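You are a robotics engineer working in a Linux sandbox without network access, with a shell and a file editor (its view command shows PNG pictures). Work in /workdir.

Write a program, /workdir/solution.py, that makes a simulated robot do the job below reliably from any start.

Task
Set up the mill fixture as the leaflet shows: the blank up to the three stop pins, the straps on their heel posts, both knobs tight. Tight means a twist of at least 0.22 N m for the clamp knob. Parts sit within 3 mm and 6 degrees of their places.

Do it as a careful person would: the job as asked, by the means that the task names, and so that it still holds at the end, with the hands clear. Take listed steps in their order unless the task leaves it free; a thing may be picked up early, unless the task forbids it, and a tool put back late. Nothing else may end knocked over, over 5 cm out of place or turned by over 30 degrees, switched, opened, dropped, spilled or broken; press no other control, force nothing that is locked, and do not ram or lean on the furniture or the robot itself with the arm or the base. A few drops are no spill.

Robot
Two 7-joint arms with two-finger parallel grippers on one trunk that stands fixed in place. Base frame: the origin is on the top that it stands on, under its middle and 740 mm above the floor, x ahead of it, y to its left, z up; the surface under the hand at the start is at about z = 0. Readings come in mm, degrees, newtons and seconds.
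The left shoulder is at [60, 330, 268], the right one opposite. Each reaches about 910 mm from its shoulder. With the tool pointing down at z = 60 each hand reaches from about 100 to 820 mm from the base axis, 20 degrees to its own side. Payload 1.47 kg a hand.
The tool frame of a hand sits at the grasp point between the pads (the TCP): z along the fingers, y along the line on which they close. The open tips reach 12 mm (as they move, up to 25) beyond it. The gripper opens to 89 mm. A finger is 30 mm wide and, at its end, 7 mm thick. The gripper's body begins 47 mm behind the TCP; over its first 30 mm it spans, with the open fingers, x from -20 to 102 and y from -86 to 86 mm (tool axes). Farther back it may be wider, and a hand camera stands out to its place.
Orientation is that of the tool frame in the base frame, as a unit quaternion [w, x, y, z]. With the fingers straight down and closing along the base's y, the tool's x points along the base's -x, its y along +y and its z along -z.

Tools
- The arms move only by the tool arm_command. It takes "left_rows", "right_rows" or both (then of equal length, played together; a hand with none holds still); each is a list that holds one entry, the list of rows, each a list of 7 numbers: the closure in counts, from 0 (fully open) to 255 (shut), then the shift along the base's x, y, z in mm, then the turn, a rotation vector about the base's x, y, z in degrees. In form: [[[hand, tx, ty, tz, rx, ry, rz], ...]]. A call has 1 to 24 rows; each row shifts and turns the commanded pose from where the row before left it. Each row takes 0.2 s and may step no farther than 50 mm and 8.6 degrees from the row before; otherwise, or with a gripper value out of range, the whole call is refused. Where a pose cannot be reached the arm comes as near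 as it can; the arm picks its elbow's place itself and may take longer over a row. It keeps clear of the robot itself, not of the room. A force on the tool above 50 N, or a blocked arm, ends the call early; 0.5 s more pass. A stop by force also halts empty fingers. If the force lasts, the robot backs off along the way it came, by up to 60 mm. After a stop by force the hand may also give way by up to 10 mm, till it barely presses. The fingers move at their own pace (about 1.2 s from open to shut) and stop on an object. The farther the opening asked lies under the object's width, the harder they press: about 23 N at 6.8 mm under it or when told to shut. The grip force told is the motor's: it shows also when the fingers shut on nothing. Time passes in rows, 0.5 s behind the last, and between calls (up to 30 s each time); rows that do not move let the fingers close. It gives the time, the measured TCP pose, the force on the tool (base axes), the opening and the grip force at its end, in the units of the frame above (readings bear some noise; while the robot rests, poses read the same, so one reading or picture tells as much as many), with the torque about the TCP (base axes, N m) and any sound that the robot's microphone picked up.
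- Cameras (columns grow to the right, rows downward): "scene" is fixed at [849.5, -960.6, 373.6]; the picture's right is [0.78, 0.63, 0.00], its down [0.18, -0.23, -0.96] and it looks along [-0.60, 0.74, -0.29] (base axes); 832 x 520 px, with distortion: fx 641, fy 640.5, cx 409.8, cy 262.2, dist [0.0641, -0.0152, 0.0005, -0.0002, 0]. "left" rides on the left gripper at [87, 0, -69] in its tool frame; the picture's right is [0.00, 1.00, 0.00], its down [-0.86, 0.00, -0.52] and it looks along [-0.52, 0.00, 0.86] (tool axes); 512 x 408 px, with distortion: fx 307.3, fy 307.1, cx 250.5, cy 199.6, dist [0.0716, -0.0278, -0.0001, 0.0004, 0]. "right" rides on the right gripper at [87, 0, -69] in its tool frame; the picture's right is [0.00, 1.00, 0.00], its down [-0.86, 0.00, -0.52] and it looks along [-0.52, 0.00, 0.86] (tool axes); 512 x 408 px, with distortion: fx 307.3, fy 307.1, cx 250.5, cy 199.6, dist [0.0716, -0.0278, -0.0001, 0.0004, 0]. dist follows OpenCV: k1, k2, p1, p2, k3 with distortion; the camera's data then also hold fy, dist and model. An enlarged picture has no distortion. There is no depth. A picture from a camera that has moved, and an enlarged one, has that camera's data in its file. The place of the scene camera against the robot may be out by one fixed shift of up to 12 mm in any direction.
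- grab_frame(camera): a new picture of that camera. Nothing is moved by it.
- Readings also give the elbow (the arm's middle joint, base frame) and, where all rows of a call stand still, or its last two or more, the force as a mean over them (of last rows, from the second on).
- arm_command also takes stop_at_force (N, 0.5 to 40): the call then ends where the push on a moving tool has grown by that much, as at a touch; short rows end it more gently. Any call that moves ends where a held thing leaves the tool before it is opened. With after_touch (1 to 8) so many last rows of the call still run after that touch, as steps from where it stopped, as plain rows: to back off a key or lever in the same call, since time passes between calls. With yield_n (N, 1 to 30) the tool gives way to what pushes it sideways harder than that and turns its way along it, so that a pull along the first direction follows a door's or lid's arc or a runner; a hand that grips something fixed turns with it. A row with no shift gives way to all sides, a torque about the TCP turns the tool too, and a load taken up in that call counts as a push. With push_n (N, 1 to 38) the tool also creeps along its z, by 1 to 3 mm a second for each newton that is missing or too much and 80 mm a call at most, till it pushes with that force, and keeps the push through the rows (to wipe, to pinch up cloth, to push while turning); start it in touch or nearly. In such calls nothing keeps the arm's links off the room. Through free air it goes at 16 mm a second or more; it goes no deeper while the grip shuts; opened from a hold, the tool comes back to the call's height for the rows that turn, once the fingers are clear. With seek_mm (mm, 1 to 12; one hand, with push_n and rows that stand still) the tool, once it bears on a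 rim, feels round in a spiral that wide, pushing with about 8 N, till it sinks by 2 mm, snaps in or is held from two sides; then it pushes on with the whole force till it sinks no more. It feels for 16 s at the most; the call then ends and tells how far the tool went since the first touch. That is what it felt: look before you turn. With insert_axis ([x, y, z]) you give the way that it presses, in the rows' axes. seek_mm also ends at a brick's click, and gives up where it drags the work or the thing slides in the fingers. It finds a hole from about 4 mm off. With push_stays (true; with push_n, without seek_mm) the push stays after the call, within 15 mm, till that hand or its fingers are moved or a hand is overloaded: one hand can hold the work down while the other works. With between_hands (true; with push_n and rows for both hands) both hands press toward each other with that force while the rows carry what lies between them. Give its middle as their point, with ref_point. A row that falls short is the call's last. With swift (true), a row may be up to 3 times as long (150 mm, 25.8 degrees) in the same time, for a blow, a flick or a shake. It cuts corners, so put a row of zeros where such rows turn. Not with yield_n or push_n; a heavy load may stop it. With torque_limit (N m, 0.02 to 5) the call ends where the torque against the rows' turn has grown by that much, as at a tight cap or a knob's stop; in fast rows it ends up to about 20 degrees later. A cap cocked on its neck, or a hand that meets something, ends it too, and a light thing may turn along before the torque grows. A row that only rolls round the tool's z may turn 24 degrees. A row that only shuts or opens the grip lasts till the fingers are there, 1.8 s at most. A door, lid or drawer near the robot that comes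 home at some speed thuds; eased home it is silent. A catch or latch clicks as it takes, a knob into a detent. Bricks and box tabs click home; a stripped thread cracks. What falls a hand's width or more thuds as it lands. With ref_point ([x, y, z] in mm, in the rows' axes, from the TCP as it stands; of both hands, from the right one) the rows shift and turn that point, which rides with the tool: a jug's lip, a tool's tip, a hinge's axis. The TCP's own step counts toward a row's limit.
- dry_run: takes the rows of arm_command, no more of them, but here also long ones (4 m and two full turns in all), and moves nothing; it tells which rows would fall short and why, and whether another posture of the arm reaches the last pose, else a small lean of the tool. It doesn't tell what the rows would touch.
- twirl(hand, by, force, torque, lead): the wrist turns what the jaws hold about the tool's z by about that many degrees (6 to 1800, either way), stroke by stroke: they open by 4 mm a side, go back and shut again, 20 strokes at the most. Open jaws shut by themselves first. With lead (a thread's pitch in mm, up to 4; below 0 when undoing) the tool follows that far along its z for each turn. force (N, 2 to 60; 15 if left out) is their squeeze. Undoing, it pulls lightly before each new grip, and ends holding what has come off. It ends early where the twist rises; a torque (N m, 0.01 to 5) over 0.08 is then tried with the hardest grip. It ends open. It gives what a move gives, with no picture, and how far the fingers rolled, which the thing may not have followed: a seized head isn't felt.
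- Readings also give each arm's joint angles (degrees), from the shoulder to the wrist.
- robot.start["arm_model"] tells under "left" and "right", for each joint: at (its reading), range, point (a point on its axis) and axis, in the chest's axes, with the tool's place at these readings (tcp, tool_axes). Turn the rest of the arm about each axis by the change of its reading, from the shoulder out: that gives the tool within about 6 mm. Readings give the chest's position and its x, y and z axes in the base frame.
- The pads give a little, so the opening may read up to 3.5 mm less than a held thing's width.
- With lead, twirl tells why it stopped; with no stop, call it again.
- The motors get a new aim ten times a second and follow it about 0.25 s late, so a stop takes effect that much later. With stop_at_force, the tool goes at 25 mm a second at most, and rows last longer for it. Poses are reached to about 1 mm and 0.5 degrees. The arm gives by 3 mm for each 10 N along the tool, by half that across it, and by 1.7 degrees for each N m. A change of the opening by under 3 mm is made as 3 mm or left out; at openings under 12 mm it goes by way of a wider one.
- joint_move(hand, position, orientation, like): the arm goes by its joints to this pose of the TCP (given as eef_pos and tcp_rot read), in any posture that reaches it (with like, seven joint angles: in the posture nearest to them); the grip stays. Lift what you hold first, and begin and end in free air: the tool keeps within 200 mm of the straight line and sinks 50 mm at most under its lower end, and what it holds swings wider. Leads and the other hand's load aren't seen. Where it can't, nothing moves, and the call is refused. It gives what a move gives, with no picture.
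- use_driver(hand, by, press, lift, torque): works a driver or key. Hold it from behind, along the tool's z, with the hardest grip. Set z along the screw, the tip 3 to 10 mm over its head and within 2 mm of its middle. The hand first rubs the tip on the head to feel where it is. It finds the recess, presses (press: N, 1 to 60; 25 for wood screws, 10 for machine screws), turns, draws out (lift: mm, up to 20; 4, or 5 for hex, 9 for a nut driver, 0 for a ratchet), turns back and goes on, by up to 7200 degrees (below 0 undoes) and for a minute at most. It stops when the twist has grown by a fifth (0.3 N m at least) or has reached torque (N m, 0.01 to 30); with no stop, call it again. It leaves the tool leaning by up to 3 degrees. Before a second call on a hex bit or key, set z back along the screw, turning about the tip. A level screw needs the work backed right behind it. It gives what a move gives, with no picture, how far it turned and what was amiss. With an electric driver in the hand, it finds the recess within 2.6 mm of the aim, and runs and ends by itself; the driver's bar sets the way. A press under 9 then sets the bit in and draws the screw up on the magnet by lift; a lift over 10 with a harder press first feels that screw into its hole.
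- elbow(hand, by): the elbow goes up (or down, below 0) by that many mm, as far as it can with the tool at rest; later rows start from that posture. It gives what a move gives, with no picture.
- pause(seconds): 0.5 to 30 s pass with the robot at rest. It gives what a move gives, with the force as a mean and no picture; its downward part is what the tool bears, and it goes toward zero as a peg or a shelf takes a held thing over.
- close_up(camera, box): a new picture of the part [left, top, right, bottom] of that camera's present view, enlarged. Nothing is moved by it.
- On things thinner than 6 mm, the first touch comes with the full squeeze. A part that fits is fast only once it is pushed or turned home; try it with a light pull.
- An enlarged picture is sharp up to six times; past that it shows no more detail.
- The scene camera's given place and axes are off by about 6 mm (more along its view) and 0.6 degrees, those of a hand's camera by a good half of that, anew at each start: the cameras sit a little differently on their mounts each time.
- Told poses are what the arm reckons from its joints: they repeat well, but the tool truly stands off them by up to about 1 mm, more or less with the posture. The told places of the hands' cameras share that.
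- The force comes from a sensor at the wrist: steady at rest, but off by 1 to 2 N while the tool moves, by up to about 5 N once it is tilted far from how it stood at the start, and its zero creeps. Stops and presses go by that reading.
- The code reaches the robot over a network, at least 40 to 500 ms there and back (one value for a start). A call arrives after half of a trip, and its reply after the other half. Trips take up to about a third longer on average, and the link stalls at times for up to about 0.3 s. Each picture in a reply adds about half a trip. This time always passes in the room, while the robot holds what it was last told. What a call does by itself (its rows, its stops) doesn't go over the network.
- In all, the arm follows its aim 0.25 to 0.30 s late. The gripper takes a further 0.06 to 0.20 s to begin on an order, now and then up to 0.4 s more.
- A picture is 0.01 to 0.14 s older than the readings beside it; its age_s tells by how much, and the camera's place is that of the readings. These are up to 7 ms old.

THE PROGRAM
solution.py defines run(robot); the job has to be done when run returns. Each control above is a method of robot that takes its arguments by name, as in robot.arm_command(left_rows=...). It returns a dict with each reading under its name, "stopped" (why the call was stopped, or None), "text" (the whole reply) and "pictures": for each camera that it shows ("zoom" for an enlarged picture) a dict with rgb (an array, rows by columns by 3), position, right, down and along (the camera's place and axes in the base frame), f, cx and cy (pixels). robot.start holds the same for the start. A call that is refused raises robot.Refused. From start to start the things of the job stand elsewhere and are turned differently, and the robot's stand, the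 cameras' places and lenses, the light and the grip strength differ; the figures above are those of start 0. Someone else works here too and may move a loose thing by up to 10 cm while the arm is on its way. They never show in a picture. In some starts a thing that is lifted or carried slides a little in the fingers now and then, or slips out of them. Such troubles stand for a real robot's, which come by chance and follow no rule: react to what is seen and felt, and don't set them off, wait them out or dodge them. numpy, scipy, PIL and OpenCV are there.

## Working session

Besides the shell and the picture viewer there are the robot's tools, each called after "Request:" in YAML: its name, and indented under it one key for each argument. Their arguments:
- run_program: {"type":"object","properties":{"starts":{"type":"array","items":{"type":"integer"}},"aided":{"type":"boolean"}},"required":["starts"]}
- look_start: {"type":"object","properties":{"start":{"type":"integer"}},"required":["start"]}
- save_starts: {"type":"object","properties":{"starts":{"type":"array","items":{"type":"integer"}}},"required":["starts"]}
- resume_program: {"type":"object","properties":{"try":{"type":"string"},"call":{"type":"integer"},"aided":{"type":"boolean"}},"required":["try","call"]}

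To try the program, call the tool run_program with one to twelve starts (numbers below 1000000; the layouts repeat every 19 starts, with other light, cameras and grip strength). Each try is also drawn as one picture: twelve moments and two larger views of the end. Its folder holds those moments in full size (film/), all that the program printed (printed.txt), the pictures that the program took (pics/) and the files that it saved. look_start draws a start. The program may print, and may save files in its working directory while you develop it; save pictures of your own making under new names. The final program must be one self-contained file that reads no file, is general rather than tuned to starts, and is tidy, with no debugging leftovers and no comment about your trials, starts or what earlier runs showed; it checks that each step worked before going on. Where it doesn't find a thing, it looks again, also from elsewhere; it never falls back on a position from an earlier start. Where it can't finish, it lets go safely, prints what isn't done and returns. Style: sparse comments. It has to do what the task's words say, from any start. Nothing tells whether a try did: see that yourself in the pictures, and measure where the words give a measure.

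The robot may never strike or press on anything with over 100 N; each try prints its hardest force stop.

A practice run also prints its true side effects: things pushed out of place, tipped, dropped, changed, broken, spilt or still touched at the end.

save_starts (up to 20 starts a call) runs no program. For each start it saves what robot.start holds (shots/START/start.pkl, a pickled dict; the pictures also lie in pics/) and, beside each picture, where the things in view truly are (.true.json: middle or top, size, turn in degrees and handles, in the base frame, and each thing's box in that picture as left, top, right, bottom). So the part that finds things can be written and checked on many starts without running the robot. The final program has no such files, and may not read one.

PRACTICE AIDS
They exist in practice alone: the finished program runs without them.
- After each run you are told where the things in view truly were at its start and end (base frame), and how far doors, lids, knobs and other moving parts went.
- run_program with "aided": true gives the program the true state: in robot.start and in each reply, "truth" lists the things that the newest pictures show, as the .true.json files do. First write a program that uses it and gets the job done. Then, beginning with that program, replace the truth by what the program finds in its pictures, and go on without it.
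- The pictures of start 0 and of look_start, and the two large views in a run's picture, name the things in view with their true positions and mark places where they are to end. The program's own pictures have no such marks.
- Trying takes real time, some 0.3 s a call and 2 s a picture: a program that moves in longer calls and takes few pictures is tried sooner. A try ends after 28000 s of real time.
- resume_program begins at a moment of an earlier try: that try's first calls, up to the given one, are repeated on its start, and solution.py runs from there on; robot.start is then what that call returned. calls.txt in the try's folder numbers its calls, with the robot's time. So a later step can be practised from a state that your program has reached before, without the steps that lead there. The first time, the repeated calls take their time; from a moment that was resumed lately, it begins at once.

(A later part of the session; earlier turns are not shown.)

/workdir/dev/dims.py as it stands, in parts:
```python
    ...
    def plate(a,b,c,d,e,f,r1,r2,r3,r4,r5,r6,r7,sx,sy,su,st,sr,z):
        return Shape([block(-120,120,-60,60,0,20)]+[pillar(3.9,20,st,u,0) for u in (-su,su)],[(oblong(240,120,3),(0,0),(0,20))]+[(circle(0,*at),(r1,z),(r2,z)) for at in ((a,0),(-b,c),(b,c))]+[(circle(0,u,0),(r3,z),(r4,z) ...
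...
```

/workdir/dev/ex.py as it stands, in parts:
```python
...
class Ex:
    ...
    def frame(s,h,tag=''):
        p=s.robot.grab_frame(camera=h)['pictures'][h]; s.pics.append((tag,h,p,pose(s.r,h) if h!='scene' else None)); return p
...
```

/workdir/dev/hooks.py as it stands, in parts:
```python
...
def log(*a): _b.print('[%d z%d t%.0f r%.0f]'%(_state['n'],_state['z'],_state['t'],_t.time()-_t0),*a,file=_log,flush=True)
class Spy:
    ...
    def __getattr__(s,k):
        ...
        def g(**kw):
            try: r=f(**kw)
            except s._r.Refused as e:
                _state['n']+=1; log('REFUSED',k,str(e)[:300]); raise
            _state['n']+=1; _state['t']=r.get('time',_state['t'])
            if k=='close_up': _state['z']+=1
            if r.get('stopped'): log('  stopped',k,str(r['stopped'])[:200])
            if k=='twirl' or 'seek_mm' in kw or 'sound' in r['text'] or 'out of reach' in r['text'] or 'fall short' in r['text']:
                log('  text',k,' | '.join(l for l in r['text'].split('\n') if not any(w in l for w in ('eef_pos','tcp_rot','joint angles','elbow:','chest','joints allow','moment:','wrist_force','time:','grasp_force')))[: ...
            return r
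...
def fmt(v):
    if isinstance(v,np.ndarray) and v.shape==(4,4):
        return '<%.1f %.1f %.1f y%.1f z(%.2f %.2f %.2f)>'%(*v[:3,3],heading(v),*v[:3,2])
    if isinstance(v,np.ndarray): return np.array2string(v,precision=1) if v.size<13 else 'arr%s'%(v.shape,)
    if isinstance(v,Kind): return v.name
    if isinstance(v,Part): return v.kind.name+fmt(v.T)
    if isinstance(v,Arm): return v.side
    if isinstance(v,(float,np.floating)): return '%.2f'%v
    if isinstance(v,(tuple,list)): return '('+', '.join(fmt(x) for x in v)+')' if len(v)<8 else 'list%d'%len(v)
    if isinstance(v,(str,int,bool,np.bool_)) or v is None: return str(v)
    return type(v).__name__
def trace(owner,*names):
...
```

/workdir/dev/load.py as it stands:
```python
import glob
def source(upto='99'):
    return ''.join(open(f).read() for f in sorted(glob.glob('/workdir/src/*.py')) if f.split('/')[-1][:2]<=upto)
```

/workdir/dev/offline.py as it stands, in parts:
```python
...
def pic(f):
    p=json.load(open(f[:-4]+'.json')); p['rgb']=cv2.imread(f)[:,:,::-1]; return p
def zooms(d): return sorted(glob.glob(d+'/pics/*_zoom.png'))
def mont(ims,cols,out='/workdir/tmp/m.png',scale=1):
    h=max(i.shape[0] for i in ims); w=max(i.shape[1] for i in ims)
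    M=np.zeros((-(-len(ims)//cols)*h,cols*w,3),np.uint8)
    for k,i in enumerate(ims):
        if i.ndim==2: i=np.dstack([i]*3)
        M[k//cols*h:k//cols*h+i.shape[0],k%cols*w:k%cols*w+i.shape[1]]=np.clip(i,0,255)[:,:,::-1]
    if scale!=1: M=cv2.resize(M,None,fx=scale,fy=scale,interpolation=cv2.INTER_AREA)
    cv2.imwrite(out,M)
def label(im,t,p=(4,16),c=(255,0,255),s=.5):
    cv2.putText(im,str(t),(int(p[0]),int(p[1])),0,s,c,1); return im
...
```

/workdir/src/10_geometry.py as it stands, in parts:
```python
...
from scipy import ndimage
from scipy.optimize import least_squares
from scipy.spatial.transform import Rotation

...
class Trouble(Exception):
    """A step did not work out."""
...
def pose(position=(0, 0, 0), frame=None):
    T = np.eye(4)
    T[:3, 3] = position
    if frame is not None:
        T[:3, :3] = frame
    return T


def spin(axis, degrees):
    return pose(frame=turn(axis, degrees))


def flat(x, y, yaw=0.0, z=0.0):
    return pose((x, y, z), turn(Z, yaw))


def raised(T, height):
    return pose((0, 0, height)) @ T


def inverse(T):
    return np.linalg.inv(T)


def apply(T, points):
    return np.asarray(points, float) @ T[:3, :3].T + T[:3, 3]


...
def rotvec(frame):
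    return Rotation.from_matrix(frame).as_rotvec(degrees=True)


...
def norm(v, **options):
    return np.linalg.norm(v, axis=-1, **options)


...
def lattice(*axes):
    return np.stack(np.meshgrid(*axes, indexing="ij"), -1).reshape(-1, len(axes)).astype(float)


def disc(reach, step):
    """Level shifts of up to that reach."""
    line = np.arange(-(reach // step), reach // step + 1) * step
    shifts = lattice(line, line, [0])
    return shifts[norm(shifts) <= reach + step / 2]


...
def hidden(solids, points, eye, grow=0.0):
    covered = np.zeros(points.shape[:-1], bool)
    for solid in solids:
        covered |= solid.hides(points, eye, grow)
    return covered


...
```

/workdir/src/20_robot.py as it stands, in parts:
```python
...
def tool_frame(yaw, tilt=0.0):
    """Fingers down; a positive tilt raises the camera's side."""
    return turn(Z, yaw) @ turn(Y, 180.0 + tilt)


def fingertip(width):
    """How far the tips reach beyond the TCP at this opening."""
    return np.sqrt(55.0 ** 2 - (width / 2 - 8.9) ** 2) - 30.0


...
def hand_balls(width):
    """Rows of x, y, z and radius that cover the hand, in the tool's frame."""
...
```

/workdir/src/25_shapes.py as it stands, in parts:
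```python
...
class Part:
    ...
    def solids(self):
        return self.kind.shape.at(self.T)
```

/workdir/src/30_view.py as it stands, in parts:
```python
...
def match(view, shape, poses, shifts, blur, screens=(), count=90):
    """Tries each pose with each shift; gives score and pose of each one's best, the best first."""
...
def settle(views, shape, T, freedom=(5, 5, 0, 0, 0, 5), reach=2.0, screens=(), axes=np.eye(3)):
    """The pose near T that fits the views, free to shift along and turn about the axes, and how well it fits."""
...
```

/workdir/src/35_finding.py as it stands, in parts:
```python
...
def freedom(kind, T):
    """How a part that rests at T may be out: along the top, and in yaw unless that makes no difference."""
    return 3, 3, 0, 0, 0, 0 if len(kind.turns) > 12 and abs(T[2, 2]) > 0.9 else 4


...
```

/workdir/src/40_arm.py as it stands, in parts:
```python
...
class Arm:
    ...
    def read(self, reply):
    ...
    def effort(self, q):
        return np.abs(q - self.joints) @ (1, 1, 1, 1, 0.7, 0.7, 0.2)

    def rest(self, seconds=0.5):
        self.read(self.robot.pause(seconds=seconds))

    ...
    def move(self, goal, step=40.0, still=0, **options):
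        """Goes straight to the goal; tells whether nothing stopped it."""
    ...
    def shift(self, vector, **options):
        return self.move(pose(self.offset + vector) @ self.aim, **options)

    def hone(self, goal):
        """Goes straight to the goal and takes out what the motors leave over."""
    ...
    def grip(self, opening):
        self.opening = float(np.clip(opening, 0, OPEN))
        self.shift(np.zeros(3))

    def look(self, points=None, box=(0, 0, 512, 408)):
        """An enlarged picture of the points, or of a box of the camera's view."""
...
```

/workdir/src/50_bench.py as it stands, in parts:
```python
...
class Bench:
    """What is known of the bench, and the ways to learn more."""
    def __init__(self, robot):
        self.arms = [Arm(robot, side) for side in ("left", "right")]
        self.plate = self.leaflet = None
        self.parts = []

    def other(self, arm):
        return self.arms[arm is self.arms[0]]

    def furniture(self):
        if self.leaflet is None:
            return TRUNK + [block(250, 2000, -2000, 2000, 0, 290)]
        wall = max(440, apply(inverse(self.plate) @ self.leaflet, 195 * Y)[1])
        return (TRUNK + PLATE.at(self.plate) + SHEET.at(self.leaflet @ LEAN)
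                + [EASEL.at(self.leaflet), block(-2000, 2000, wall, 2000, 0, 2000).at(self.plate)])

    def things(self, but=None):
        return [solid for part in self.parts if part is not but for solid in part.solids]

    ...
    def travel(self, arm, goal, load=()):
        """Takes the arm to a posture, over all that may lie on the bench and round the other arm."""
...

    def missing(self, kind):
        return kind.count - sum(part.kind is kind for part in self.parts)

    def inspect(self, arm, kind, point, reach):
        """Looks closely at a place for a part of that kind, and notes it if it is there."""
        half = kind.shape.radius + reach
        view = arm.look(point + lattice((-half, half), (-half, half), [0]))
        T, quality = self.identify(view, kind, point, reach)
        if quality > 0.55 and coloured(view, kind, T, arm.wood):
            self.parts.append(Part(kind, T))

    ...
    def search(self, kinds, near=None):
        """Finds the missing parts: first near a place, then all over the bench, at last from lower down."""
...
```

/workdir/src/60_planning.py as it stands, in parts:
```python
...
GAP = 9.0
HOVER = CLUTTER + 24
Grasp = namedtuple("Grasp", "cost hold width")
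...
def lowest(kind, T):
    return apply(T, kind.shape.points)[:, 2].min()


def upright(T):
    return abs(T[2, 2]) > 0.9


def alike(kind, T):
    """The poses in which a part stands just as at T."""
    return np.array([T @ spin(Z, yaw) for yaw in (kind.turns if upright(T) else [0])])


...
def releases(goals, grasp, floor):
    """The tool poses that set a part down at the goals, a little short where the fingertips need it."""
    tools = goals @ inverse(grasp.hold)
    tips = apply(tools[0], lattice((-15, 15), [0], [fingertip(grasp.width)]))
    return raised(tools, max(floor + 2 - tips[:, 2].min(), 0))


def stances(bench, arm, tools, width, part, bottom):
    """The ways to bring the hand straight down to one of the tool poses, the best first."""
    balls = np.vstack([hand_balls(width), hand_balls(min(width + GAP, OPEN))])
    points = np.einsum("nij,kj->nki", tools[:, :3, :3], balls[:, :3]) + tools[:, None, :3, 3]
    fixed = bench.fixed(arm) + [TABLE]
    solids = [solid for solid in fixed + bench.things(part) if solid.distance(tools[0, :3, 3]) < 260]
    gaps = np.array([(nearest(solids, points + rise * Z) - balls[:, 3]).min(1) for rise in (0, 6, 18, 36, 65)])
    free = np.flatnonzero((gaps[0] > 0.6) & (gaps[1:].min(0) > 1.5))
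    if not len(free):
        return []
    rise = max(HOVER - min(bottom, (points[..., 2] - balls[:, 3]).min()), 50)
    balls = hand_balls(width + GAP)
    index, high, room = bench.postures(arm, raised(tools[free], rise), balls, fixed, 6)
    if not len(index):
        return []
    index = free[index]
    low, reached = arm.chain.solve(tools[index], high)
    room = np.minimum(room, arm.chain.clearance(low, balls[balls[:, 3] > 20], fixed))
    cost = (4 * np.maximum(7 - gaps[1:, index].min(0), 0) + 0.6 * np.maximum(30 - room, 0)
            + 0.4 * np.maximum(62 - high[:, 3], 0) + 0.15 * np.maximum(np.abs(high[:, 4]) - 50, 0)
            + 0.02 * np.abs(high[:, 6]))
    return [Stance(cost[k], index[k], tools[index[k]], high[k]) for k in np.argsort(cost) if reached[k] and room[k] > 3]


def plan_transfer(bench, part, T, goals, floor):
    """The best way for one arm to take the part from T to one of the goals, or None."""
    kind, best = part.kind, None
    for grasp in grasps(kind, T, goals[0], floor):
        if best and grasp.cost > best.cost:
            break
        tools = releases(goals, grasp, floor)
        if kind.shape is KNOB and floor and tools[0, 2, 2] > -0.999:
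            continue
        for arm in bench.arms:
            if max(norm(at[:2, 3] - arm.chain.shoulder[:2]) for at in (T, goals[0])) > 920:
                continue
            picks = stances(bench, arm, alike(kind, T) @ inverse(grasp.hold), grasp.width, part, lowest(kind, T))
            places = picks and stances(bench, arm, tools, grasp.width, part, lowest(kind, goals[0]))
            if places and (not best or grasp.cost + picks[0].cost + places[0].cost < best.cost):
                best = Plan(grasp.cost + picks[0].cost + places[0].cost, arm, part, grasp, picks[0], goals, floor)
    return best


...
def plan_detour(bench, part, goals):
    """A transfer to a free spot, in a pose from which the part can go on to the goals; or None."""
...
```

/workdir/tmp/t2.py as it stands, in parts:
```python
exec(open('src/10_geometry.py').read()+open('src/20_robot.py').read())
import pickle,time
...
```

```bash
cd /workdir; python3 - <<'E'
import re
s=open('src/50_bench.py').read()
s=s.replace('''    def missing(self, kind):
''','''    def refit(self, view, part, reach=9):
        """Takes a part's pose from a close view; tells whether it still lies within reach of where it was."""
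        kind, free = part.kind, freedom(part.kind, part.T)
        screens = self.screens(view, part.middle, reach + kind.shape.radius, part)
        poses = [pose(part.middle) @ spin(Z, yaw) @ pose(-part.middle) @ part.T for yaw in range(-2 * free[5], 2 * free[5] + 1, 2)]
        for _, T in match(view, kind.shape, poses, disc(reach, 0.75), 0.5, screens)[:1]:
            T, quality = settle([view], kind.shape, T, free, 1.2, screens)
            if quality > 0.55:
                part.T = T
                return True
        return False

    def refit_plate(self, view, screens=()):
        T, quality = settle([view], PLATE, self.plate, (2, 2, 0.7, 0, 0, 0.7), 3, [*self.things(), *screens])
        if quality < 0.5:
            raise Trouble("the plate is not where it was")
        self.plate = T
        for part in self.parts:
            part.T = T @ part.seat.T if part.seat else part.T

    def missing(self, kind):
''')
open('src/50_bench.py','w').write(s)
s=open('src/10_geometry.py').read().replace('from scipy.optimize import least_squares\n','')
s=s.replace('''def disc(reach, step):''','''def around(point, half):
    return point + lattice((-half, half), (-half, half), [0])


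def disc(reach, step):''')
open('src/10_geometry.py','w').write(s)
s=open('src/50_bench.py').read()
s=s.replace('''        half = kind.shape.radius + reach
        view = arm.look(point + lattice((-half, half), (-half, half), [0]))
''','''        view = arm.look(around(point, kind.shape.radius + reach))
''')
open('src/50_bench.py','w').write(s)
E
cat > src/70_handling.py <<'E'
# ---------------------------------------------------------------- handling one part

class Transfer:
    """A part on its way in one hand; hold is its pose in the tool's frame."""

    def __init__(self, bench, plan):
        self.bench, self.arm, self.part, self.kind = bench, plan.arm, plan.part, plan.part.kind
        self.hold, self.width = plan.grasp.hold, plan.grasp.width
        self.held = False

    @property
    def T(self):
        return self.arm.tool @ self.hold

    def lose(self, why):
        self.held = False
        self.bench.forget(self.part)
        raise Trouble(why)

    def check_grip(self):
        self.part.T = self.T
        if not -5 < self.arm.width - self.width < 3:
            self.lose(f"the {self.kind.name} is not in the fingers")

    def sight(self, tool):
        """Looks at the part and its neighbours anew; gives the tool's pose for taking it."""
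        bench, part, before = self.bench, self.part, self.part.T
        if not bench.refit(self.arm.look(around(part.middle, self.kind.shape.radius + 10)), part):
            self.lose(f"the {self.kind.name} is no longer there")
        return part.T @ inverse(before) @ tool

    def take(self, stance):
        bench, arm, part = self.bench, self.arm, self.part
        arm.grip(self.width + GAP)
        if not bench.travel(arm, stance.posture):
            raise Trouble(f"the arm found no way to the {self.kind.name}")
        arm.rest()
        tool = self.sight(stance.tool)
        rise = apply(part.T, self.kind.shape.points)[:, 2].max() + 6 - hand_bottom(tool, self.width + GAP)
        if not arm.move(raised(tool, rise), still=2, stop_at_force=10):
            raise Trouble(f"something is in the way to the {self.kind.name}")
        tool = self.sight(tool)
        arm.hone(raised(tool, rise))
        if not arm.shift(-rise * Z, step=3, stop_at_force=7):
            if arm.tool[2, 3] > tool[2, 3] + 2:
                self.lose(f"the fingers met something beside the {self.kind.name}")
            arm.shift(0.8 * Z)
        arm.grip(0)
        arm.rest()
        self.hold, self.held = inverse(arm.tool) @ part.T, True
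        self.check_grip()
        self.regard(0.3)
        arm.shift(16 * Z, step=4)
        self.withdraw()
        self.check_grip()

    def regard(self, slide=3.0):
        """Sees how the part sits in the fingers."""
        shape = self.kind.shape
        view = self.arm.look(apply(self.T, 1.3 * (shape.points - shape.middle) + shape.middle))
        screens = self.bench.screens(view, self.part.middle, shape.radius, self.part)
        roll = 0 if len(self.kind.turns) > 12 else 1
        T, quality = settle([view], shape, self.T, (3, 1, slide, 1, 5, roll), 3, screens, view.tool[:3, :3])
        self.hold = inverse(view.tool) @ T
        return quality

    def withdraw(self):
        bottom = min(hand_bottom(self.arm.tool, self.arm.width), lowest(self.kind, self.T) if self.held else HOVER)
        if bottom < HOVER - 10:
            self.arm.shift((HOVER - bottom) * Z, step=20)

    def carry(self, goals, floor):
        """Takes the part to above one of the goals; gives that one's index."""
        bench, arm = self.bench, self.arm
        tools = releases(goals, Grasp(0, self.hold, self.width), floor)
        load = np.insert(apply(self.hold, self.kind.shape.points[::9]), 3, 0, 1)
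        for stance in stances(bench, arm, tools, self.width, self.part, lowest(self.kind, goals[0]))[:4]:
            arrived = bench.travel(arm, stance.posture, [load])
            self.check_grip()
            if arrived:
                return stance.index
        raise Trouble(f"the {self.kind.name} cannot be brought to its place")

    def bring(self, places, entry):
        """Brings the part to just above one of those poses on the plate; gives that pose on the bench."""
        bench, arm = self.bench, self.arm
        place = places[self.carry(bench.plate @ places, DECK)]
        for gap in (14, 3):
            if not arm.move(raised(bench.plate @ place, entry + gap) @ inverse(self.hold), still=2, stop_at_force=8):
                self.check_grip()
                raise Trouble(f"the {self.kind.name} met something on its way down")
            self.check_grip()
            self.regard()
            self.check_grip()
            bench.refit_plate(arm.look(around(apply(bench.plate, place[:3, 3]), 50)))
        arm.hone(raised(bench.plate @ place, entry + 3) @ inverse(self.hold))
        return bench.plate @ place

    def press(self, goal, force=6):
        """Lowers the part till it bears; gives how far above the goal that is."""
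        self.arm.shift((goal[2, 3] - self.T[2, 3] - 2.5) * Z, step=1.2, stop_at_force=force)
        self.check_grip()
        return self.T[2, 3] - goal[2, 3]

    def let_go(self):
        self.part.T, self.held = self.T, False
        self.arm.grip(self.width + GAP)


E
python3 - <<'E'
s=open('/workdir/src/60_planning.py').read()
s=s.replace('''def upright(T):''','''def hand_bottom(tool, width):
    balls = hand_balls(width)
    return (apply(tool, balls[:, :3])[:, 2] - balls[:, 3]).min()


def upright(T):''')
open('/workdir/src/60_planning.py','w').write(s)
s=open('/workdir/src/50_bench.py').read()
s=s.replace('''    def missing(self, kind):
''','''    def forget(self, part):
        self.parts.remove(part)
        self.last_seen = part.middle

    def missing(self, kind):
''').replace("self.plate = self.leaflet = None","self.plate = self.leaflet = self.last_seen = None")
open('/workdir/src/50_bench.py','w').write(s)
E
cat > dev/quick.py <<'E'
import os,glob
def quick(b):
    k=int(os.getcwd().split('start')[-1])
    f=sorted(glob.glob(f'/workdir/runs/*_start{k}/bench.pkl'))[-1]
    for arm in b.arms: arm.shift(max(420 - arm.tool[2, 3], 0) * Z)
    for arm in b.arms + b.arms[:1]:
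        arm.travel(PARK, b.furniture() + [TABLE] + b.other(arm).chain.solids(b.other(arm).joints))
    b.plate,b.leaflet,le,parts=pickle.load(open(f,'rb'))[:4]
    for a,e in zip(b.arms,le): a.lens_error=e; a.look()
    b.parts=[Part(KIND[n],T) for n,T in parts if norm(T[:2,3])>40]
    for p in b.parts:
        if abs(lowest(p.kind,p.T))<4: p.T=raised(p.T,-lowest(p.kind,p.T) if not upright(p.T) else -p.T[2,3])
E
cat > solution.py <<'E'
import sys,pickle; sys.path.insert(0,'/workdir/dev')
import load; exec(load.source('70')); exec(open('/workdir/dev/hooks.py').read()); exec(open('/workdir/dev/quick.py').read())
trace(Transfer,'take','sight','regard','carry','bring','press','let_go'); trace(None,'settle'); trace(Arm,'hone')
def run(robot):
    b=Bench(Spy(robot)); quick(b)
    for seat in SEATS[:3]:
        places=alike(seat.kind,seat.T)
        plans=[plan_transfer(b,p,p.T,b.plate@places,DECK) for p in b.parts if p.kind is seat.kind and not p.seat]
        plan=min(filter(None,plans),key=lambda p:p.cost)
        t=Transfer(b,plan)
        t.take(plan.pick); log('hold',fmt(t.hold),t.arm.width)
        goal=t.bring(places,seat.entry); log('hold',fmt(t.hold))
        t.press(goal); log(t.arm.force,fmt(t.T))
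        t.let_go(); t.part.seat=seat; t.arm.look(around(t.part.middle,30)); t.withdraw()
E
```

```text
(no output)
```

Request:
run_program:
  starts: [1]

```text
start 1: the program ran to its end; ended at 153 s after 106 calls; force stops 0; side effects: none; picture: runs/010_start1/film.png
truly, at the start (base frame, mm): stop pin middle [651.0, 370.0, 16.0], turned 120.0 degrees; stop pin middle [352.0, 547.0, 16.0], turned -52.0 degrees; stop pin middle [677.0, 387.0, 16.0], turned -129.0 degrees; heel post middle [598.0, 514.0, 23.0], turned 149.0 degrees; heel post middle [530.0, 231.0, 23.0], turned -37.0 degrees; aluminium blank middle [679.0, 273.0, 13.0], turned -65.0 degrees; strap clamp middle [379.0, 78.0, 5.0], turned 20.0 degrees; strap clamp middle [76.0, 92.0, 5.0], turned -133.0 degrees; height puck middle [566.0, 253.0, 19.0], turned 103.0 degrees; clamp knob middle [175.0, 43.0, 12.0], turned -74.0 degrees; clamp knob middle [88.0, -87.0, 12.0], turned -107.0 degrees; fixture leaflet middle [513.0, -23.0, 133.0], turned -133.0 degrees; pin rack middle [564.0, 369.0, 11.0], turned -135.0 degrees
truly, at the end (base frame, mm): stop pin middle [349.0, 186.0, 23.0], turned 121.0 degrees; stop pin middle [356.0, 239.0, 27.0], turned -54.0 degrees; stop pin middle [380.0, 217.0, 23.0], turned 127.0 degrees; heel post middle [598.0, 514.0, 23.0], turned 149.0 degrees; heel post middle [530.0, 231.0, 23.0], turned -37.0 degrees; aluminium blank middle [679.0, 273.0, 13.0], turned -65.0 degrees; strap clamp middle [379.0, 78.0, 5.0], turned 20.0 degrees; strap clamp middle [76.0, 92.0, 5.0], turned -133.0 degrees; height puck middle [566.0, 253.0, 19.0], turned 103.0 degrees; clamp knob middle [175.0, 43.0, 12.0], turned -74.0 degrees; clamp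 knob middle [88.0, -87.0, 12.0], turned -107.0 degrees; fixture leaflet middle [513.0, -23.0, 133.0], turned -133.0 degrees; pin rack middle [564.0, 369.0, 11.0], turned -135.0 degrees; spares carton middle [161.0, -486.0, 30.0], turned -137.0 degrees
```

```bash
cd /workdir; cut -c1-260 runs/010_start1/log.txt | sed 's/View, Shape, //; s/(View) Shape//' | head -70
```

```text
[13 z3 t20 r16] settle  <353.2 547.7 0.0 y0.0 z(0.00 0.00 1.00)> (3, 3, 0, 0, 0, 0) 1.20 () -> (<353.2 547.3 0.0 y0.0 z(0.00 0.00 1.00)>, 0.83)
[13 z3 t20 r16] sight <349.5 546.9 41.5 y30.0 z(-0.00 -0.00 -1.00)> -> <353.2 547.3 41.5 y30.0 z(-0.00 -0.00 -1.00)>
[15 z4 t24 r19] settle  <353.2 547.3 0.0 y0.0 z(0.00 0.00 1.00)> (3, 3, 0, 0, 0, 0) 1.20 () -> (<353.3 547.5 0.0 y0.0 z(0.00 0.00 1.00)>, 0.83)
[15 z4 t24 r19] sight <353.2 547.3 41.5 y30.0 z(-0.00 -0.00 -1.00)> -> <353.3 547.5 41.5 y30.0 z(-0.00 -0.00 -1.00)>
[19 z4 t30 r22] hone <353.3 547.5 61.9 y30.0 z(-0.00 -0.00 -1.00)> -> True
[23 z5 t34 r26] settle  <353.0 547.3 0.1 y-0.0 z(0.00 0.00 1.00)> (3, 1, 0.30, 1, 5, 0) 3 () [[ 0.9  0.5 -0. ]
 [ 0.5 -0.9 -0. ]
 [-0.   0.  -1. ]] -> (<353.0 547.2 -0.2 y-0.0 z(0.00 -0.00 1.00)>, 0.56)
[23 z5 t34 r26] regard 0.30 -> 0.56
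[25 z5 t38 r30] take (0.14, int64, <349.5 546.9 41.5 y30.0 z(-0.00 -0.00 -1.00)>, [-36.9 -13.9   0.  146.3   0.   47.6  -6.9]) -> None
[25 z5 t38 r30] hold <-0.6 -0.1 42.1 y30.2 z(0.00 0.00 -1.00)> 14.0
[26 z5 t42 r32] carry arr(24, 4, 4) 20.00 -> int64
[28 z6 t45 r37] settle  <378.3 253.8 33.5 y15.0 z(-0.00 0.00 1.00)> (3, 1, 3.00, 1, 5, 0) 3 (Solid) [[ 0.7  0.7  0. ]
 [ 0.7 -0.7 -0. ]
 [ 0.   0.  -1. ]] -> (<378.4 253.8 33.5 y15.0 z(-0.00 0.00 1.00)>, 0.55)
[28 z6 t45 r37] regard -> 0.55
[29 z7 t45 r37] settle  <345.5 219.8 -0.9 y-134.7 z(0.00 0.00 1.00)> (2, 2, 0.70, 0, 0, 0.70) 3 list37 -> (<345.9 220.4 -1.0 y-134.7 z(0.00 0.00 1.00)>, 0.85)
[31 z8 t47 r40] settle  <379.1 253.5 22.1 y15.4 z(-0.00 0.00 1.00)> (3, 1, 3.00, 1, 5, 0) 3 (Solid, Solid) [[ 0.7  0.7  0. ]
 [ 0.7 -0.7 -0. ]
 [ 0.   0.  -1. ]] -> (<376.9 252.2 20.7 y15.4 z(0.04 0.01 1.00)>, 0.46)
[31 z8 t47 r40] regard -> 0.46
[32 z9 t47 r40] settle  <345.9 220.4 -1.0 y-134.7 z(0.00 0.00 1.00)> (2, 2, 0.70, 0, 0, 0.70) 3 list37 -> (<346.1 220.1 -0.9 y-134.7 z(0.00 0.00 1.00)>, 0.83)
[36 z9 t53 r45] hone <380.3 255.1 65.7 y45.7 z(0.04 0.01 -1.00)> -> True
[36 z9 t53 r45] bring arr(24, 4, 4) 13 -> <379.4 253.7 6.1 y15.3 z(0.00 0.00 1.00)>
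[36 z9 t53 r45] hold <-3.0 -0.7 43.5 y30.4 z(0.03 0.02 -1.00)>
[37 z9 t55 r46]   stopped arm_command stopped in row 7 (left hand): the force on the tool changed by as much as was asked; the commanded pose now lies on the row's line, as far along as the tool got
[37 z9 t55 r46] press <379.4 253.7 6.1 y15.3 z(0.00 0.00 1.00)> -> 12.10
[37 z9 t55 r46] [-0.2  0.1  0.8] <379.8 253.5 18.2 y15.3 z(0.01 -0.00 1.00)>
[38 z9 t56 r47] let_go -> None
[45 z11 t65 r54] settle  <678.4 387.4 0.0 y0.0 z(0.00 0.00 1.00)> (3, 3, 0, 0, 0, 0) 1.20 (Solid, Solid, Solid) -> (<678.1 387.1 0.0 y0.0 z(0.00 0.00 1.00)>, 0.80)
[45 z11 t65 r54] sight <678.4 387.4 41.5 y15.0 z(-0.00 -0.00 -1.00)> -> <678.1 387.1 41.5 y15.0 z(-0.00 -0.00 -1.00)>
[47 z12 t69 r57] settle  <678.1 387.1 0.0 y0.0 z(0.00 0.00 1.00)> (3, 3, 0, 0, 0, 0) 1.20 (Solid, Solid, Solid) -> (<678.4 387.0 0.0 y0.0 z(0.00 0.00 1.00)>, 0.78)
[47 z12 t69 r57] sight <678.1 387.1 41.5 y15.0 z(-0.00 -0.00 -1.00)> -> <678.4 387.0 41.5 y15.0 z(-0.00 -0.00 -1.00)>
[51 z12 t75 r61] hone <678.4 387.0 61.9 y15.0 z(-0.00 -0.00 -1.00)> -> True
[55 z13 t80 r65] settle  <678.0 387.0 0.4 y0.0 z(-0.00 0.00 1.00)> (3, 1, 0.30, 1, 5, 0) 3 (Solid) [[ 1.   0.3  0. ]
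 [ 0.3 -1.  -0. ]
 [ 0.   0.  -1. ]] -> (<678.2 387.0 0.3 y-0.0 z(0.00 0.01 1.00)>, 0.57)
[55 z13 t80 r65] regard 0.30 -> 0.57
[57 z13 t83 r68] take (0.19, int64, <678.4 387.4 41.5 y15.0 z(-0.00 -0.00 -1.00)>, [-5.2 33.7 -0.1 84.2  0.1 62.2  9.6]) -> None
[57 z13 t83 r68] hold <0.4 0.1 41.5 y15.1 z(0.01 -0.01 -1.00)> 14.0
[59 z13 t87 r72] carry arr(24, 4, 4) 20.00 -> int64
[61 z14 t91 r77] settle  <381.6 217.1 33.2 y-104.6 z(-0.00 -0.01 1.00)> (3, 1, 3.00, 1, 5, 0) 3 () [[ 0. -1.  0.]
 [-1. -0. -0.]
 [ 0. -0. -1.]] -> (<381.7 217.1 33.1 y-104.6 z(-0.00 -0.00 1.00)>, 0.54)
[61 z14 t91 r77] regard -> 0.54
[62 z15 t91 r77] settle  <346.1 220.1 -0.9 y-134.7 z(0.00 0.00 1.00)> (2, 2, 0.70, 0, 0, 0.70) 3 list37 -> (<345.6 219.5 -0.3 y-134.4 z(0.00 0.00 1.00)>, 0.76)
[64 z16 t93 r79] settle  <381.0 216.2 22.7 y-104.7 z(-0.01 -0.00 1.00)> (3, 1, 3.00, 1, 5, 0) 3 (Solid) [[ 0. -1.  0.]
 [-1. -0. -0.]
 [ 0. -0. -1.]] -> (<380.9 216.3 22.5 y-104.7 z(-0.00 0.00 1.00)>, 0.56)
[64 z16 t93 r79] regard -> 0.56
[65 z17 t93 r80] settle  <345.6 219.5 -0.3 y-134.4 z(0.00 0.00 1.00)> (2, 2, 0.70, 0, 0, 0.70) 3 list37 -> (<345.5 219.3 -0.3 y-134.4 z(0.00 0.00 1.00)>, 0.77)
[69 z17 t99 r85] hone <380.2 216.4 64.5 y-89.2 z(0.00 -0.00 -1.00)> -> True
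[69 z17 t99 r85] bring arr(24, 4, 4) 13 -> <380.4 215.9 6.7 y-104.4 z(0.00 0.00 1.00)>
[69 z17 t99 r85] hold <0.3 0.0 41.8 y15.2 z(0.00 -0.00 -1.00)>
[70 z17 t103 r88]   stopped arm_command stopped in row 15 (left hand): the force on the tool changed by as much as was asked; the commanded pose now lies on the row's line, as far along as the tool got
[70 z17 t103 r88] press <380.4 215.9 6.7 y-104.4 z(0.00 0.00 1.00)> -> -0.17
[70 z17 t103 r88] [-0.1 -0.2  0.7] <380.6 215.8 6.5 y-104.2 z(-0.00 0.00 1.00)>
[71 z17 t104 r90] let_go -> None
[78 z19 t113 r97] settle  <652.0 369.5 0.0 y0.0 z(0.00 0.00 1.00)> (3, 3, 0, 0, 0, 0) 1.20 (Solid) -> (<652.2 369.2 0.0 y0.0 z(0.00 0.00 1.00)>, 0.82)
[78 z19 t113 r97] sight <652.7 369.5 41.0 y-0.0 z(-0.00 0.00 -1.00)> -> <652.2 369.2 41.0 y-0.0 z(-0.00 0.00 -1.00)>
[80 z20 t118 r100] settle  <652.2 369.2 0.0 y0.0 z(0.00 0.00 1.00)> (3, 3, 0, 0, 0, 0) 1.20 (Solid) -> (<652.4 369.4 0.0 y0.0 z(0.00 0.00 1.00)>, 0.80)
[80 z20 t118 r100] sight <652.2 369.2 41.0 y-0.0 z(-0.00 0.00 -1.00)> -> <652.4 369.4 41.0 y-0.0 z(-0.00 0.00 -1.00)>
[84 z20 t123 r103] hone <652.4 369.4 61.9 y-0.0 z(-0.00 0.00 -1.00)> -> True
[88 z21 t128 r107] settle  <652.2 369.2 0.0 y0.0 z(0.00 0.00 1.00)> (3, 1, 0.30, 1, 5, 0) 3 () [[ 1.  0. -0.]
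 [ 0. -1. -0.]
 [-0.  0. -1.]] -> (<652.6 369.1 0.2 y-0.0 z(0.01 -0.00 1.00)>, 0.54)
[88 z21 t128 r107] regard 0.30 -> 0.54
[90 z21 t131 r110] take (0.08, int64, <652.7 369.5 41.0 y-0.0 z(-0.00 0.00 -1.00)>, [-3.9 28.2  0.1 92.9 -0.  58.9 -3.8]) -> None
[90 z21 t131 r110] hold <-0.1 -0.1 40.5 y0.1 z(0.00 0.00 -1.00)> 14.0
[92 z21 t134 r113] carry arr(24, 4, 4) 20.00 -> int64
```

```bash
cd /workdir; cat > /tmp/c.py <<'E'
exec(open('/workdir/dev/offline.py').read())
z=zooms(sys.argv[1]); idx=[int(a)-1 for a in sys.argv[3:]]
mont([label(np.ascontiguousarray(pic(z[i])['rgb']),i+1) for i in idx],int(sys.argv[2]))
E
cp /tmp/c.py dev/show.py; python3 dev/show.py runs/010_start1 3 4 5 6 8 9 10
```

```text
(no output)
```

View /workdir/tmp/m.png

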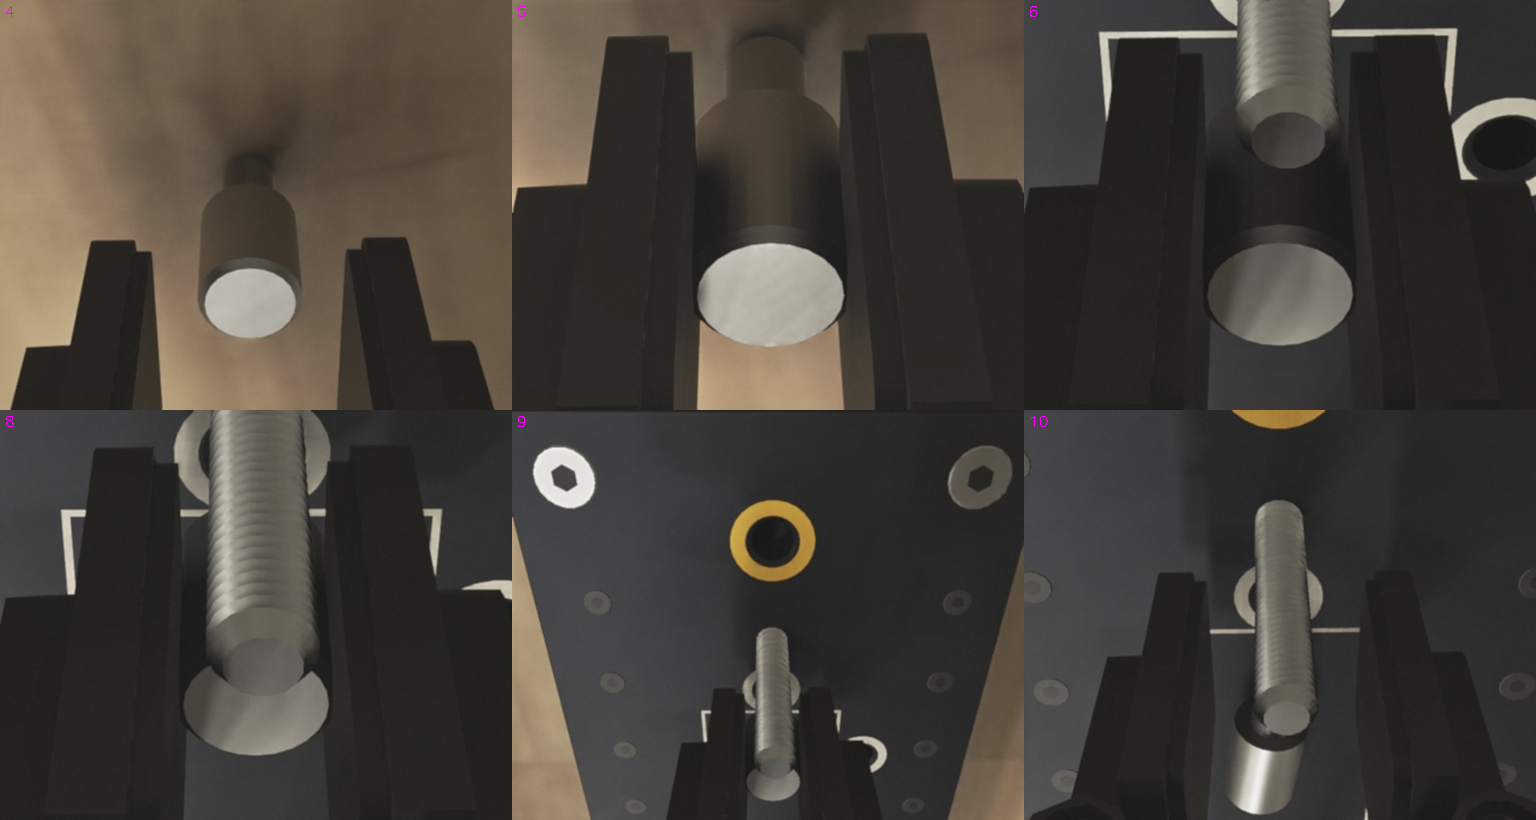

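```bash
cd /workdir; python3 - <<'E'
s=open('src/60_planning.py').read()
s=s.replace('''def stances(bench, arm, tools, width, part, bottom):
    """The ways to bring the hand straight down to one of the tool poses, the best first."""
''','''def stances(bench, arm, tools, width, part, T):
    """The ways to bring the hand straight down to one of the tool poses at the part's pose T, the best first."""
''')
s=s.replace('''    rise = max(HOVER - min(bottom, (points[..., 2] - balls[:, 3]).min()), 50)
''','''    rise = max(HOVER - min(lowest(part.kind, T), hand_bottom(tools[0], width)), 50)
''')
s=s.replace('''    cost = (4 * np.maximum(7 - gaps[1:, index].min(0), 0) + 0.6 * np.maximum(30 - room, 0)
''','''    outline = apply(raised(T, 12), part.kind.shape.points[::11])
    unseen = np.array([hidden(solids, outline, apply(raised(tool, 12), LENS[:3, 3])).mean() for tool in tools[index]])
    cost = (4 * np.maximum(7 - gaps[1:, index].min(0), 0) + 0.6 * np.maximum(30 - room, 0) + 40 * unseen
''')
s=s.replace("grasp.width, part, lowest(kind, T))","grasp.width, part, T)").replace("grasp.width, part, lowest(kind, goals[0]))","grasp.width, part, goals[0])")
s=s.replace('''    if not len(index):
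        return []
    index = free[index]''','''    index = free[index]
    if not len(index):
        return []''')
open('src/60_planning.py','w').write(s)
E
cat > src/70_handling.py <<'E'
# ---------------------------------------------------------------- handling one part

class Transfer:
    """A part on its way in one hand; hold is its pose in the tool's frame."""

    def __init__(self, bench, plan):
        self.bench, self.arm, self.part, self.kind = bench, plan.arm, plan.part, plan.part.kind
        self.hold, self.width = plan.grasp.hold, plan.grasp.width
        self.held = False

    @property
    def T(self):
        return self.arm.tool @ self.hold

    def lose(self, why):
        self.held = False
        self.bench.forget(self.part)
        raise Trouble(why)

    def check_grip(self):
        self.part.T = self.T
        if not -5 < self.arm.width - self.width < 3:
            self.lose(f"the {self.kind.name} is not in the fingers")

    def sight(self, tool):
        """Looks at the part anew; gives the tool's pose for taking it."""
        bench, part, before = self.bench, self.part, self.part.T
        if not bench.refit(self.arm.look(around(part.middle, self.kind.shape.radius + 10)), part):
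            self.lose(f"the {self.kind.name} is no longer there")
        return part.T @ inverse(before) @ tool

    def take(self, stance):
        bench, arm, part = self.bench, self.arm, self.part
        arm.grip(self.width + GAP)
        if not bench.travel(arm, stance.posture):
            raise Trouble(f"the arm found no way to the {self.kind.name}")
        arm.rest()
        tool = self.sight(stance.tool)
        rise = apply(part.T, self.kind.shape.points)[:, 2].max() + 6 - hand_bottom(tool, self.width + GAP)
        if not arm.move(raised(tool, rise), still=2, stop_at_force=10):
            raise Trouble(f"something is in the way to the {self.kind.name}")
        tool = self.sight(tool)
        arm.hone(raised(tool, rise))
        if not arm.shift(-rise * Z, step=3, stop_at_force=7):
            if arm.tool[2, 3] > tool[2, 3] + 2:
                self.lose(f"the fingers met something beside the {self.kind.name}")
            arm.shift(0.8 * Z)
        arm.grip(0)
        arm.rest()
        self.hold, self.held = inverse(arm.tool) @ part.T, True
        self.check_grip()
        self.regard(resting=True)
        arm.shift(16 * Z, step=4)
        self.withdraw()
        self.check_grip()

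    def regard(self, resting=False):
        """Sees how the part sits in the fingers; tells how far it has slid."""
        shape, before = self.kind.shape, self.T
        view = self.arm.look(apply(before, 1.5 * (shape.points - shape.middle) + shape.middle))
        screens = self.bench.screens(view, self.part.middle, shape.radius, self.part)
        axes, roll = view.tool[:3, :3], 0 if len(self.kind.turns) > 12 else 1
        T, quality = settle([view], shape, before, (2 if resting else 0.1, 1 if resting else 0.1, 0.2, 1, 1 + 3 * resting, roll),
                            2 if resting else 0.5, screens, axes)
        if not resting:
            pivot = pose(apply(before, shape.middle), axes)
            poses = [pivot @ spin(Y, angle) @ inverse(pivot) @ before for angle in range(-30, 31, 5)]
            shifts = np.outer(np.arange(-14, 4, 0.4), Z)
            fits = [settle([view], shape, guess, (1, 0.3, 4, 0.5, 4, roll), 1, screens, axes)
                    for _, guess in match(view, shape, poses, shifts, 0.4, screens)[:3]]
            slid, better = max(fits, key=lambda fit: fit[1], default=(T, 0))
            log('   regard',fmt(inverse(view.tool)@T),quality,fmt(inverse(view.tool)@slid),better)
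            T = slid if better > quality + 0.12 else before
        self.hold = inverse(view.tool) @ T
        self.check_grip()
        return norm(apply(T, shape.points) - apply(before, shape.points)).max()

    def withdraw(self):
        bottom = min(hand_bottom(self.arm.tool, self.arm.width), lowest(self.kind, self.T) if self.held else HOVER)
        if bottom < HOVER - 10:
            self.arm.shift((HOVER - bottom) * Z, step=20)

    def carry(self, goals, floor):
        """Takes the part to above one of the goals; gives that one's index."""
        bench, arm = self.bench, self.arm
        for _ in range(3):
            tools = releases(goals, Grasp(0, self.hold, self.width), floor)
            load = np.insert(apply(self.hold, self.kind.shape.points[::9]), 3, 0, 1)
            for stance in stances(bench, arm, tools, self.width, self.part, goals[0])[:4]:
                arrived = bench.travel(arm, stance.posture, [load])
                self.check_grip()
                if arrived:
                    break
            else:
                break
            arm.rest()
            if self.regard() < 3:
                return stance.index
        raise Trouble(f"the {self.kind.name} cannot be brought to its place")

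    def lower(self, goal):
        clear = self.arm.move(goal @ inverse(self.hold), still=2, stop_at_force=8)
        self.check_grip()
        if not clear:
            raise Trouble(f"the {self.kind.name} met something on its way down")

    def aim(self, place, entry):
        """Holds the part just above that pose on the plate; gives the pose on the bench."""
        bench, arm = self.bench, self.arm
        self.lower(raised(bench.plate @ place, entry + 10))
        self.regard()
        bench.refit_plate(arm.look(around(apply(bench.plate, place[:3, 3]), 55)))
        arm.hone(raised(bench.plate @ place, entry + 3) @ inverse(self.hold))
        return bench.plate @ place

    def press(self, goal, floor, force=6):
        """Lowers the part till it bears or the fingers near the floor; gives how far it is left short of that."""
        tool = releases(goal[None], Grasp(0, self.hold, self.width), floor)[0]
        depth = min(self.T[2, 3] - goal[2, 3] + 3, hand_bottom(self.arm.tool, self.width) - floor - 1)
        self.arm.shift(-depth * Z, step=1.2, stop_at_force=force)
        self.check_grip()
        return self.arm.tool[2, 3] - tool[2, 3]

    def feel(self):
        """Feels round for the hole with the part's end."""
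        self.arm.shift(np.zeros(3), still=3, push_n=10, seek_mm=4, insert_axis=[0, 0, -1])
        self.arm.aim = self.arm.told
        self.check_grip()

    def insert(self, place, entry):
        for attempt in range(3):
            goal = self.aim(place, entry)
            short = self.press(goal, DECK)
            if short > 2 and attempt:
                self.feel()
                short = self.press(goal, DECK, 12)
            if short < 2:
                return
        raise Trouble(f"the {self.kind.name} does not go home")

    def set_down(self, goals):
        goal = goals[self.carry(goals, 0)]
        self.lower(raised(goal, 6))
        self.press(goal, 0)
        self.let_go()
        self.part.T = raised(self.T, goal[2, 3] - self.T[2, 3])

    def let_go(self):
        self.part.T, self.held = self.T, False
        self.arm.grip(self.width + GAP)


E
cat > src/80_job.py <<'E'
# ---------------------------------------------------------------- the job

BLANK_START = flat(4, -13)


class Job:
    def __init__(self, robot):
        self.bench = Bench(robot)
        self.transfer = None

    def choose(self, kind, places):
        """The best transfer of a loose part to one of the places, or else a step towards it."""
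        bench = self.bench
        if bench.missing(kind):
            bench.search([kind], bench.last_seen)
        loose = [part for part in bench.parts if part.kind is kind and not part.seat]
        goals = bench.plate @ places
        plans = list(filter(None, (plan_transfer(bench, part, part.T, goals, DECK) for part in loose)))
        for plan in sorted(plans, key=lambda plan: plan.cost) or filter(None, (plan_detour(bench, part, goals) for part in loose)):
            return plan
        raise Trouble(f"no {kind.name} was found within reach")

    def attempt(self, seat):
        kind = seat.kind
        places = alike(kind, BLANK_START @ seat.T if kind.shape is BLANK else seat.T)
        plan = self.choose(kind, places)
        transfer = self.transfer = Transfer(self.bench, plan)
        transfer.take(plan.pick)
        if not plan.floor:
            transfer.set_down(plan.goals)
            transfer.withdraw()
            return False
        place = places[transfer.carry(plan.goals, DECK)]
        if kind.shape is KNOB:
            self.screw(transfer, place, seat)
        else:
            transfer.insert(place, seat.entry)
            transfer.let_go()
        if kind.shape is BLANK:
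            self.push_home(transfer)
        self.check(transfer.arm, transfer.part, seat)
        transfer.withdraw()
        return True

    def check(self, arm, part, seat):
        bench, shape = self.bench, part.kind.shape
        home = min(alike(part.kind, bench.plate @ seat.T), key=lambda T: norm(rotvec(T[:3, :3] @ part.T[:3, :3].T)))
        view = arm.look(around(apply(home, shape.middle), shape.radius + 8))
        T, quality = settle([view], shape, home, (1, 1, 1.5, 1, 1, 0 if len(part.kind.turns) > 12 else 3), 2,
                            bench.screens(view, part.middle, shape.radius, part))
        log('check', seat.name, fmt(inverse(home) @ T), quality)
        part.T, part.seat = home, seat

    def push_home(self, transfer):
        bench, arm = self.bench, transfer.arm
        transfer.withdraw()
        span = 76
        tools = np.array([bench.plate @ pose((3, -38 + span / 2, DECK + 8 + fingertip(span)), tool_frame(yaw)) for yaw in (0, 180)])
        stance = min(stances(bench, arm, tools, span, transfer.part, transfer.part.T), key=lambda s: arm.effort(s.posture))
        arm.grip(span)
        bench.travel(arm, stance.posture)
        log(arm.move(stance.tool, still=2, stop_at_force=7), fmt(inverse(bench.plate) @ arm.tool))
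        arm.look(around(bench.plate[:3, 3] + 30 * Z, 60))
        u, v = bench.plate[:3, 0], bench.plate[:3, 1]
        log(arm.shift(23 * v, step=1.2, stop_at_force=7), fmt(inverse(bench.plate) @ arm.tool), arm.force)
        arm.look(around(bench.plate[:3, 3] + 30 * Z, 60))
        log(arm.shift(1.0 * v, still=2), fmt(inverse(bench.plate) @ arm.tool), arm.force)
        log(arm.shift(-6 * u, step=0.8, still=2), fmt(inverse(bench.plate) @ arm.tool), arm.force)
        arm.shift(-4 * v, still=2)

    def screw(self, transfer, place, seat):
        arm = transfer.arm
        goal = transfer.aim(place, seat.entry)
        log('knob short', transfer.press(goal, DECK, 4), fmt(transfer.hold))
        for _ in range(5):
            arm.read(arm.robot.twirl(hand=arm.side, by=1080, lead=1.25, torque=0.3))
            arm.aim = arm.told
            log(fmt(inverse(self.bench.plate) @ arm.tool), arm.force, arm.moment, arm.joints)
            arm.look(around(goal[:3, 3] + 15 * Z, 30))
        transfer.let_go()


E
cat > solution.py <<'E'
import sys,pickle; sys.path.insert(0,'/workdir/dev')
import load; exec(load.source('80')); exec(open('/workdir/dev/hooks.py').read()); exec(open('/workdir/dev/quick.py').read())
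trace(Transfer,'take','regard','aim','press','feel'); trace(Bench,'refit'); trace(Job,'attempt')
def run(robot):
    j=Job(Spy(robot)); b=j.bench; quick(b)
    for seat in SEATS:
        while not j.attempt(seat): pass
E
sed -i "s/    if isinstance(v,Arm): return v.side/    if isinstance(v,Arm): return v.side\n    if isinstance(v,Seat): return v.name\n    if isinstance(v,Stance): return 'st%.0f'%v.cost+fmt(v.tool)/" dev/hooks.py
python3 - <<'E'
s=open('/workdir/dev/hooks.py').read()
s=s.replace("str(r['stopped'])[:200])","str(r['stopped']).split('; the commanded')[0].replace('the force on the tool changed by as much as was asked','touch')[:200])")
open('/workdir/dev/hooks.py','w').write(s)
E
```

```text
(no output)
```

Request:
run_program:
  starts: [1]

```text
start 1: the program crashed; ended at 392 s after 264 calls; force stops 0; side effects: none; picture: runs/011_start1/film.png
truly, at the start (base frame, mm): stop pin middle [651.0, 370.0, 16.0], turned 120.0 degrees; stop pin middle [352.0, 547.0, 16.0], turned -52.0 degrees; stop pin middle [677.0, 387.0, 16.0], turned -129.0 degrees; heel post middle [598.0, 514.0, 23.0], turned 149.0 degrees; heel post middle [530.0, 231.0, 23.0], turned -37.0 degrees; aluminium blank middle [679.0, 273.0, 13.0], turned -65.0 degrees; strap clamp middle [379.0, 78.0, 5.0], turned 20.0 degrees; strap clamp middle [76.0, 92.0, 5.0], turned -133.0 degrees; height puck middle [566.0, 253.0, 19.0], turned 103.0 degrees; clamp knob middle [175.0, 43.0, 12.0], turned -74.0 degrees; clamp knob middle [88.0, -87.0, 12.0], turned -107.0 degrees; fixture leaflet middle [513.0, -23.0, 133.0], turned -133.0 degrees; pin rack middle [564.0, 369.0, 11.0], turned -135.0 degrees
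truly, at the end (base frame, mm): stop pin middle [349.0, 186.0, 23.0], turned 112.0 degrees; stop pin middle [379.0, 254.0, 23.0], turned 143.0 degrees; stop pin middle [380.0, 217.0, 23.0], turned 112.0 degrees; heel post middle [409.0, 285.0, 30.0], turned -180.0 degrees; heel post middle [281.0, 156.0, 30.0], turned -172.0 degrees; aluminium blank middle [345.0, 220.0, 33.0], turned 45.0 degrees; strap clamp middle [392.0, 267.0, 50.0], turned 46.0 degrees; strap clamp middle [76.0, 92.0, 5.0], turned -133.0 degrees; height puck middle [566.0, 253.0, 19.0], turned 103.0 degrees; clamp knob middle [175.0, 43.0, 12.0], turned -74.0 degrees; fixture leaflet middle [513.0, -23.0, 133.0], turned -133.0 degrees; pin rack middle [564.0, 369.0, 11.0], turned -135.0 degrees
Traceback (most recent call last):
  File "solution.py", line 7, in run
    while not j.attempt(seat): pass
              ~~~~~~~~~^^^^^^
  File "<string>", line 38, in g
  File "<string>", line 1303, in attempt
  File "<string>", line 38, in g
  File "<string>", line 1159, in take
<run_path>.Trouble: the arm found no way to the strap
```

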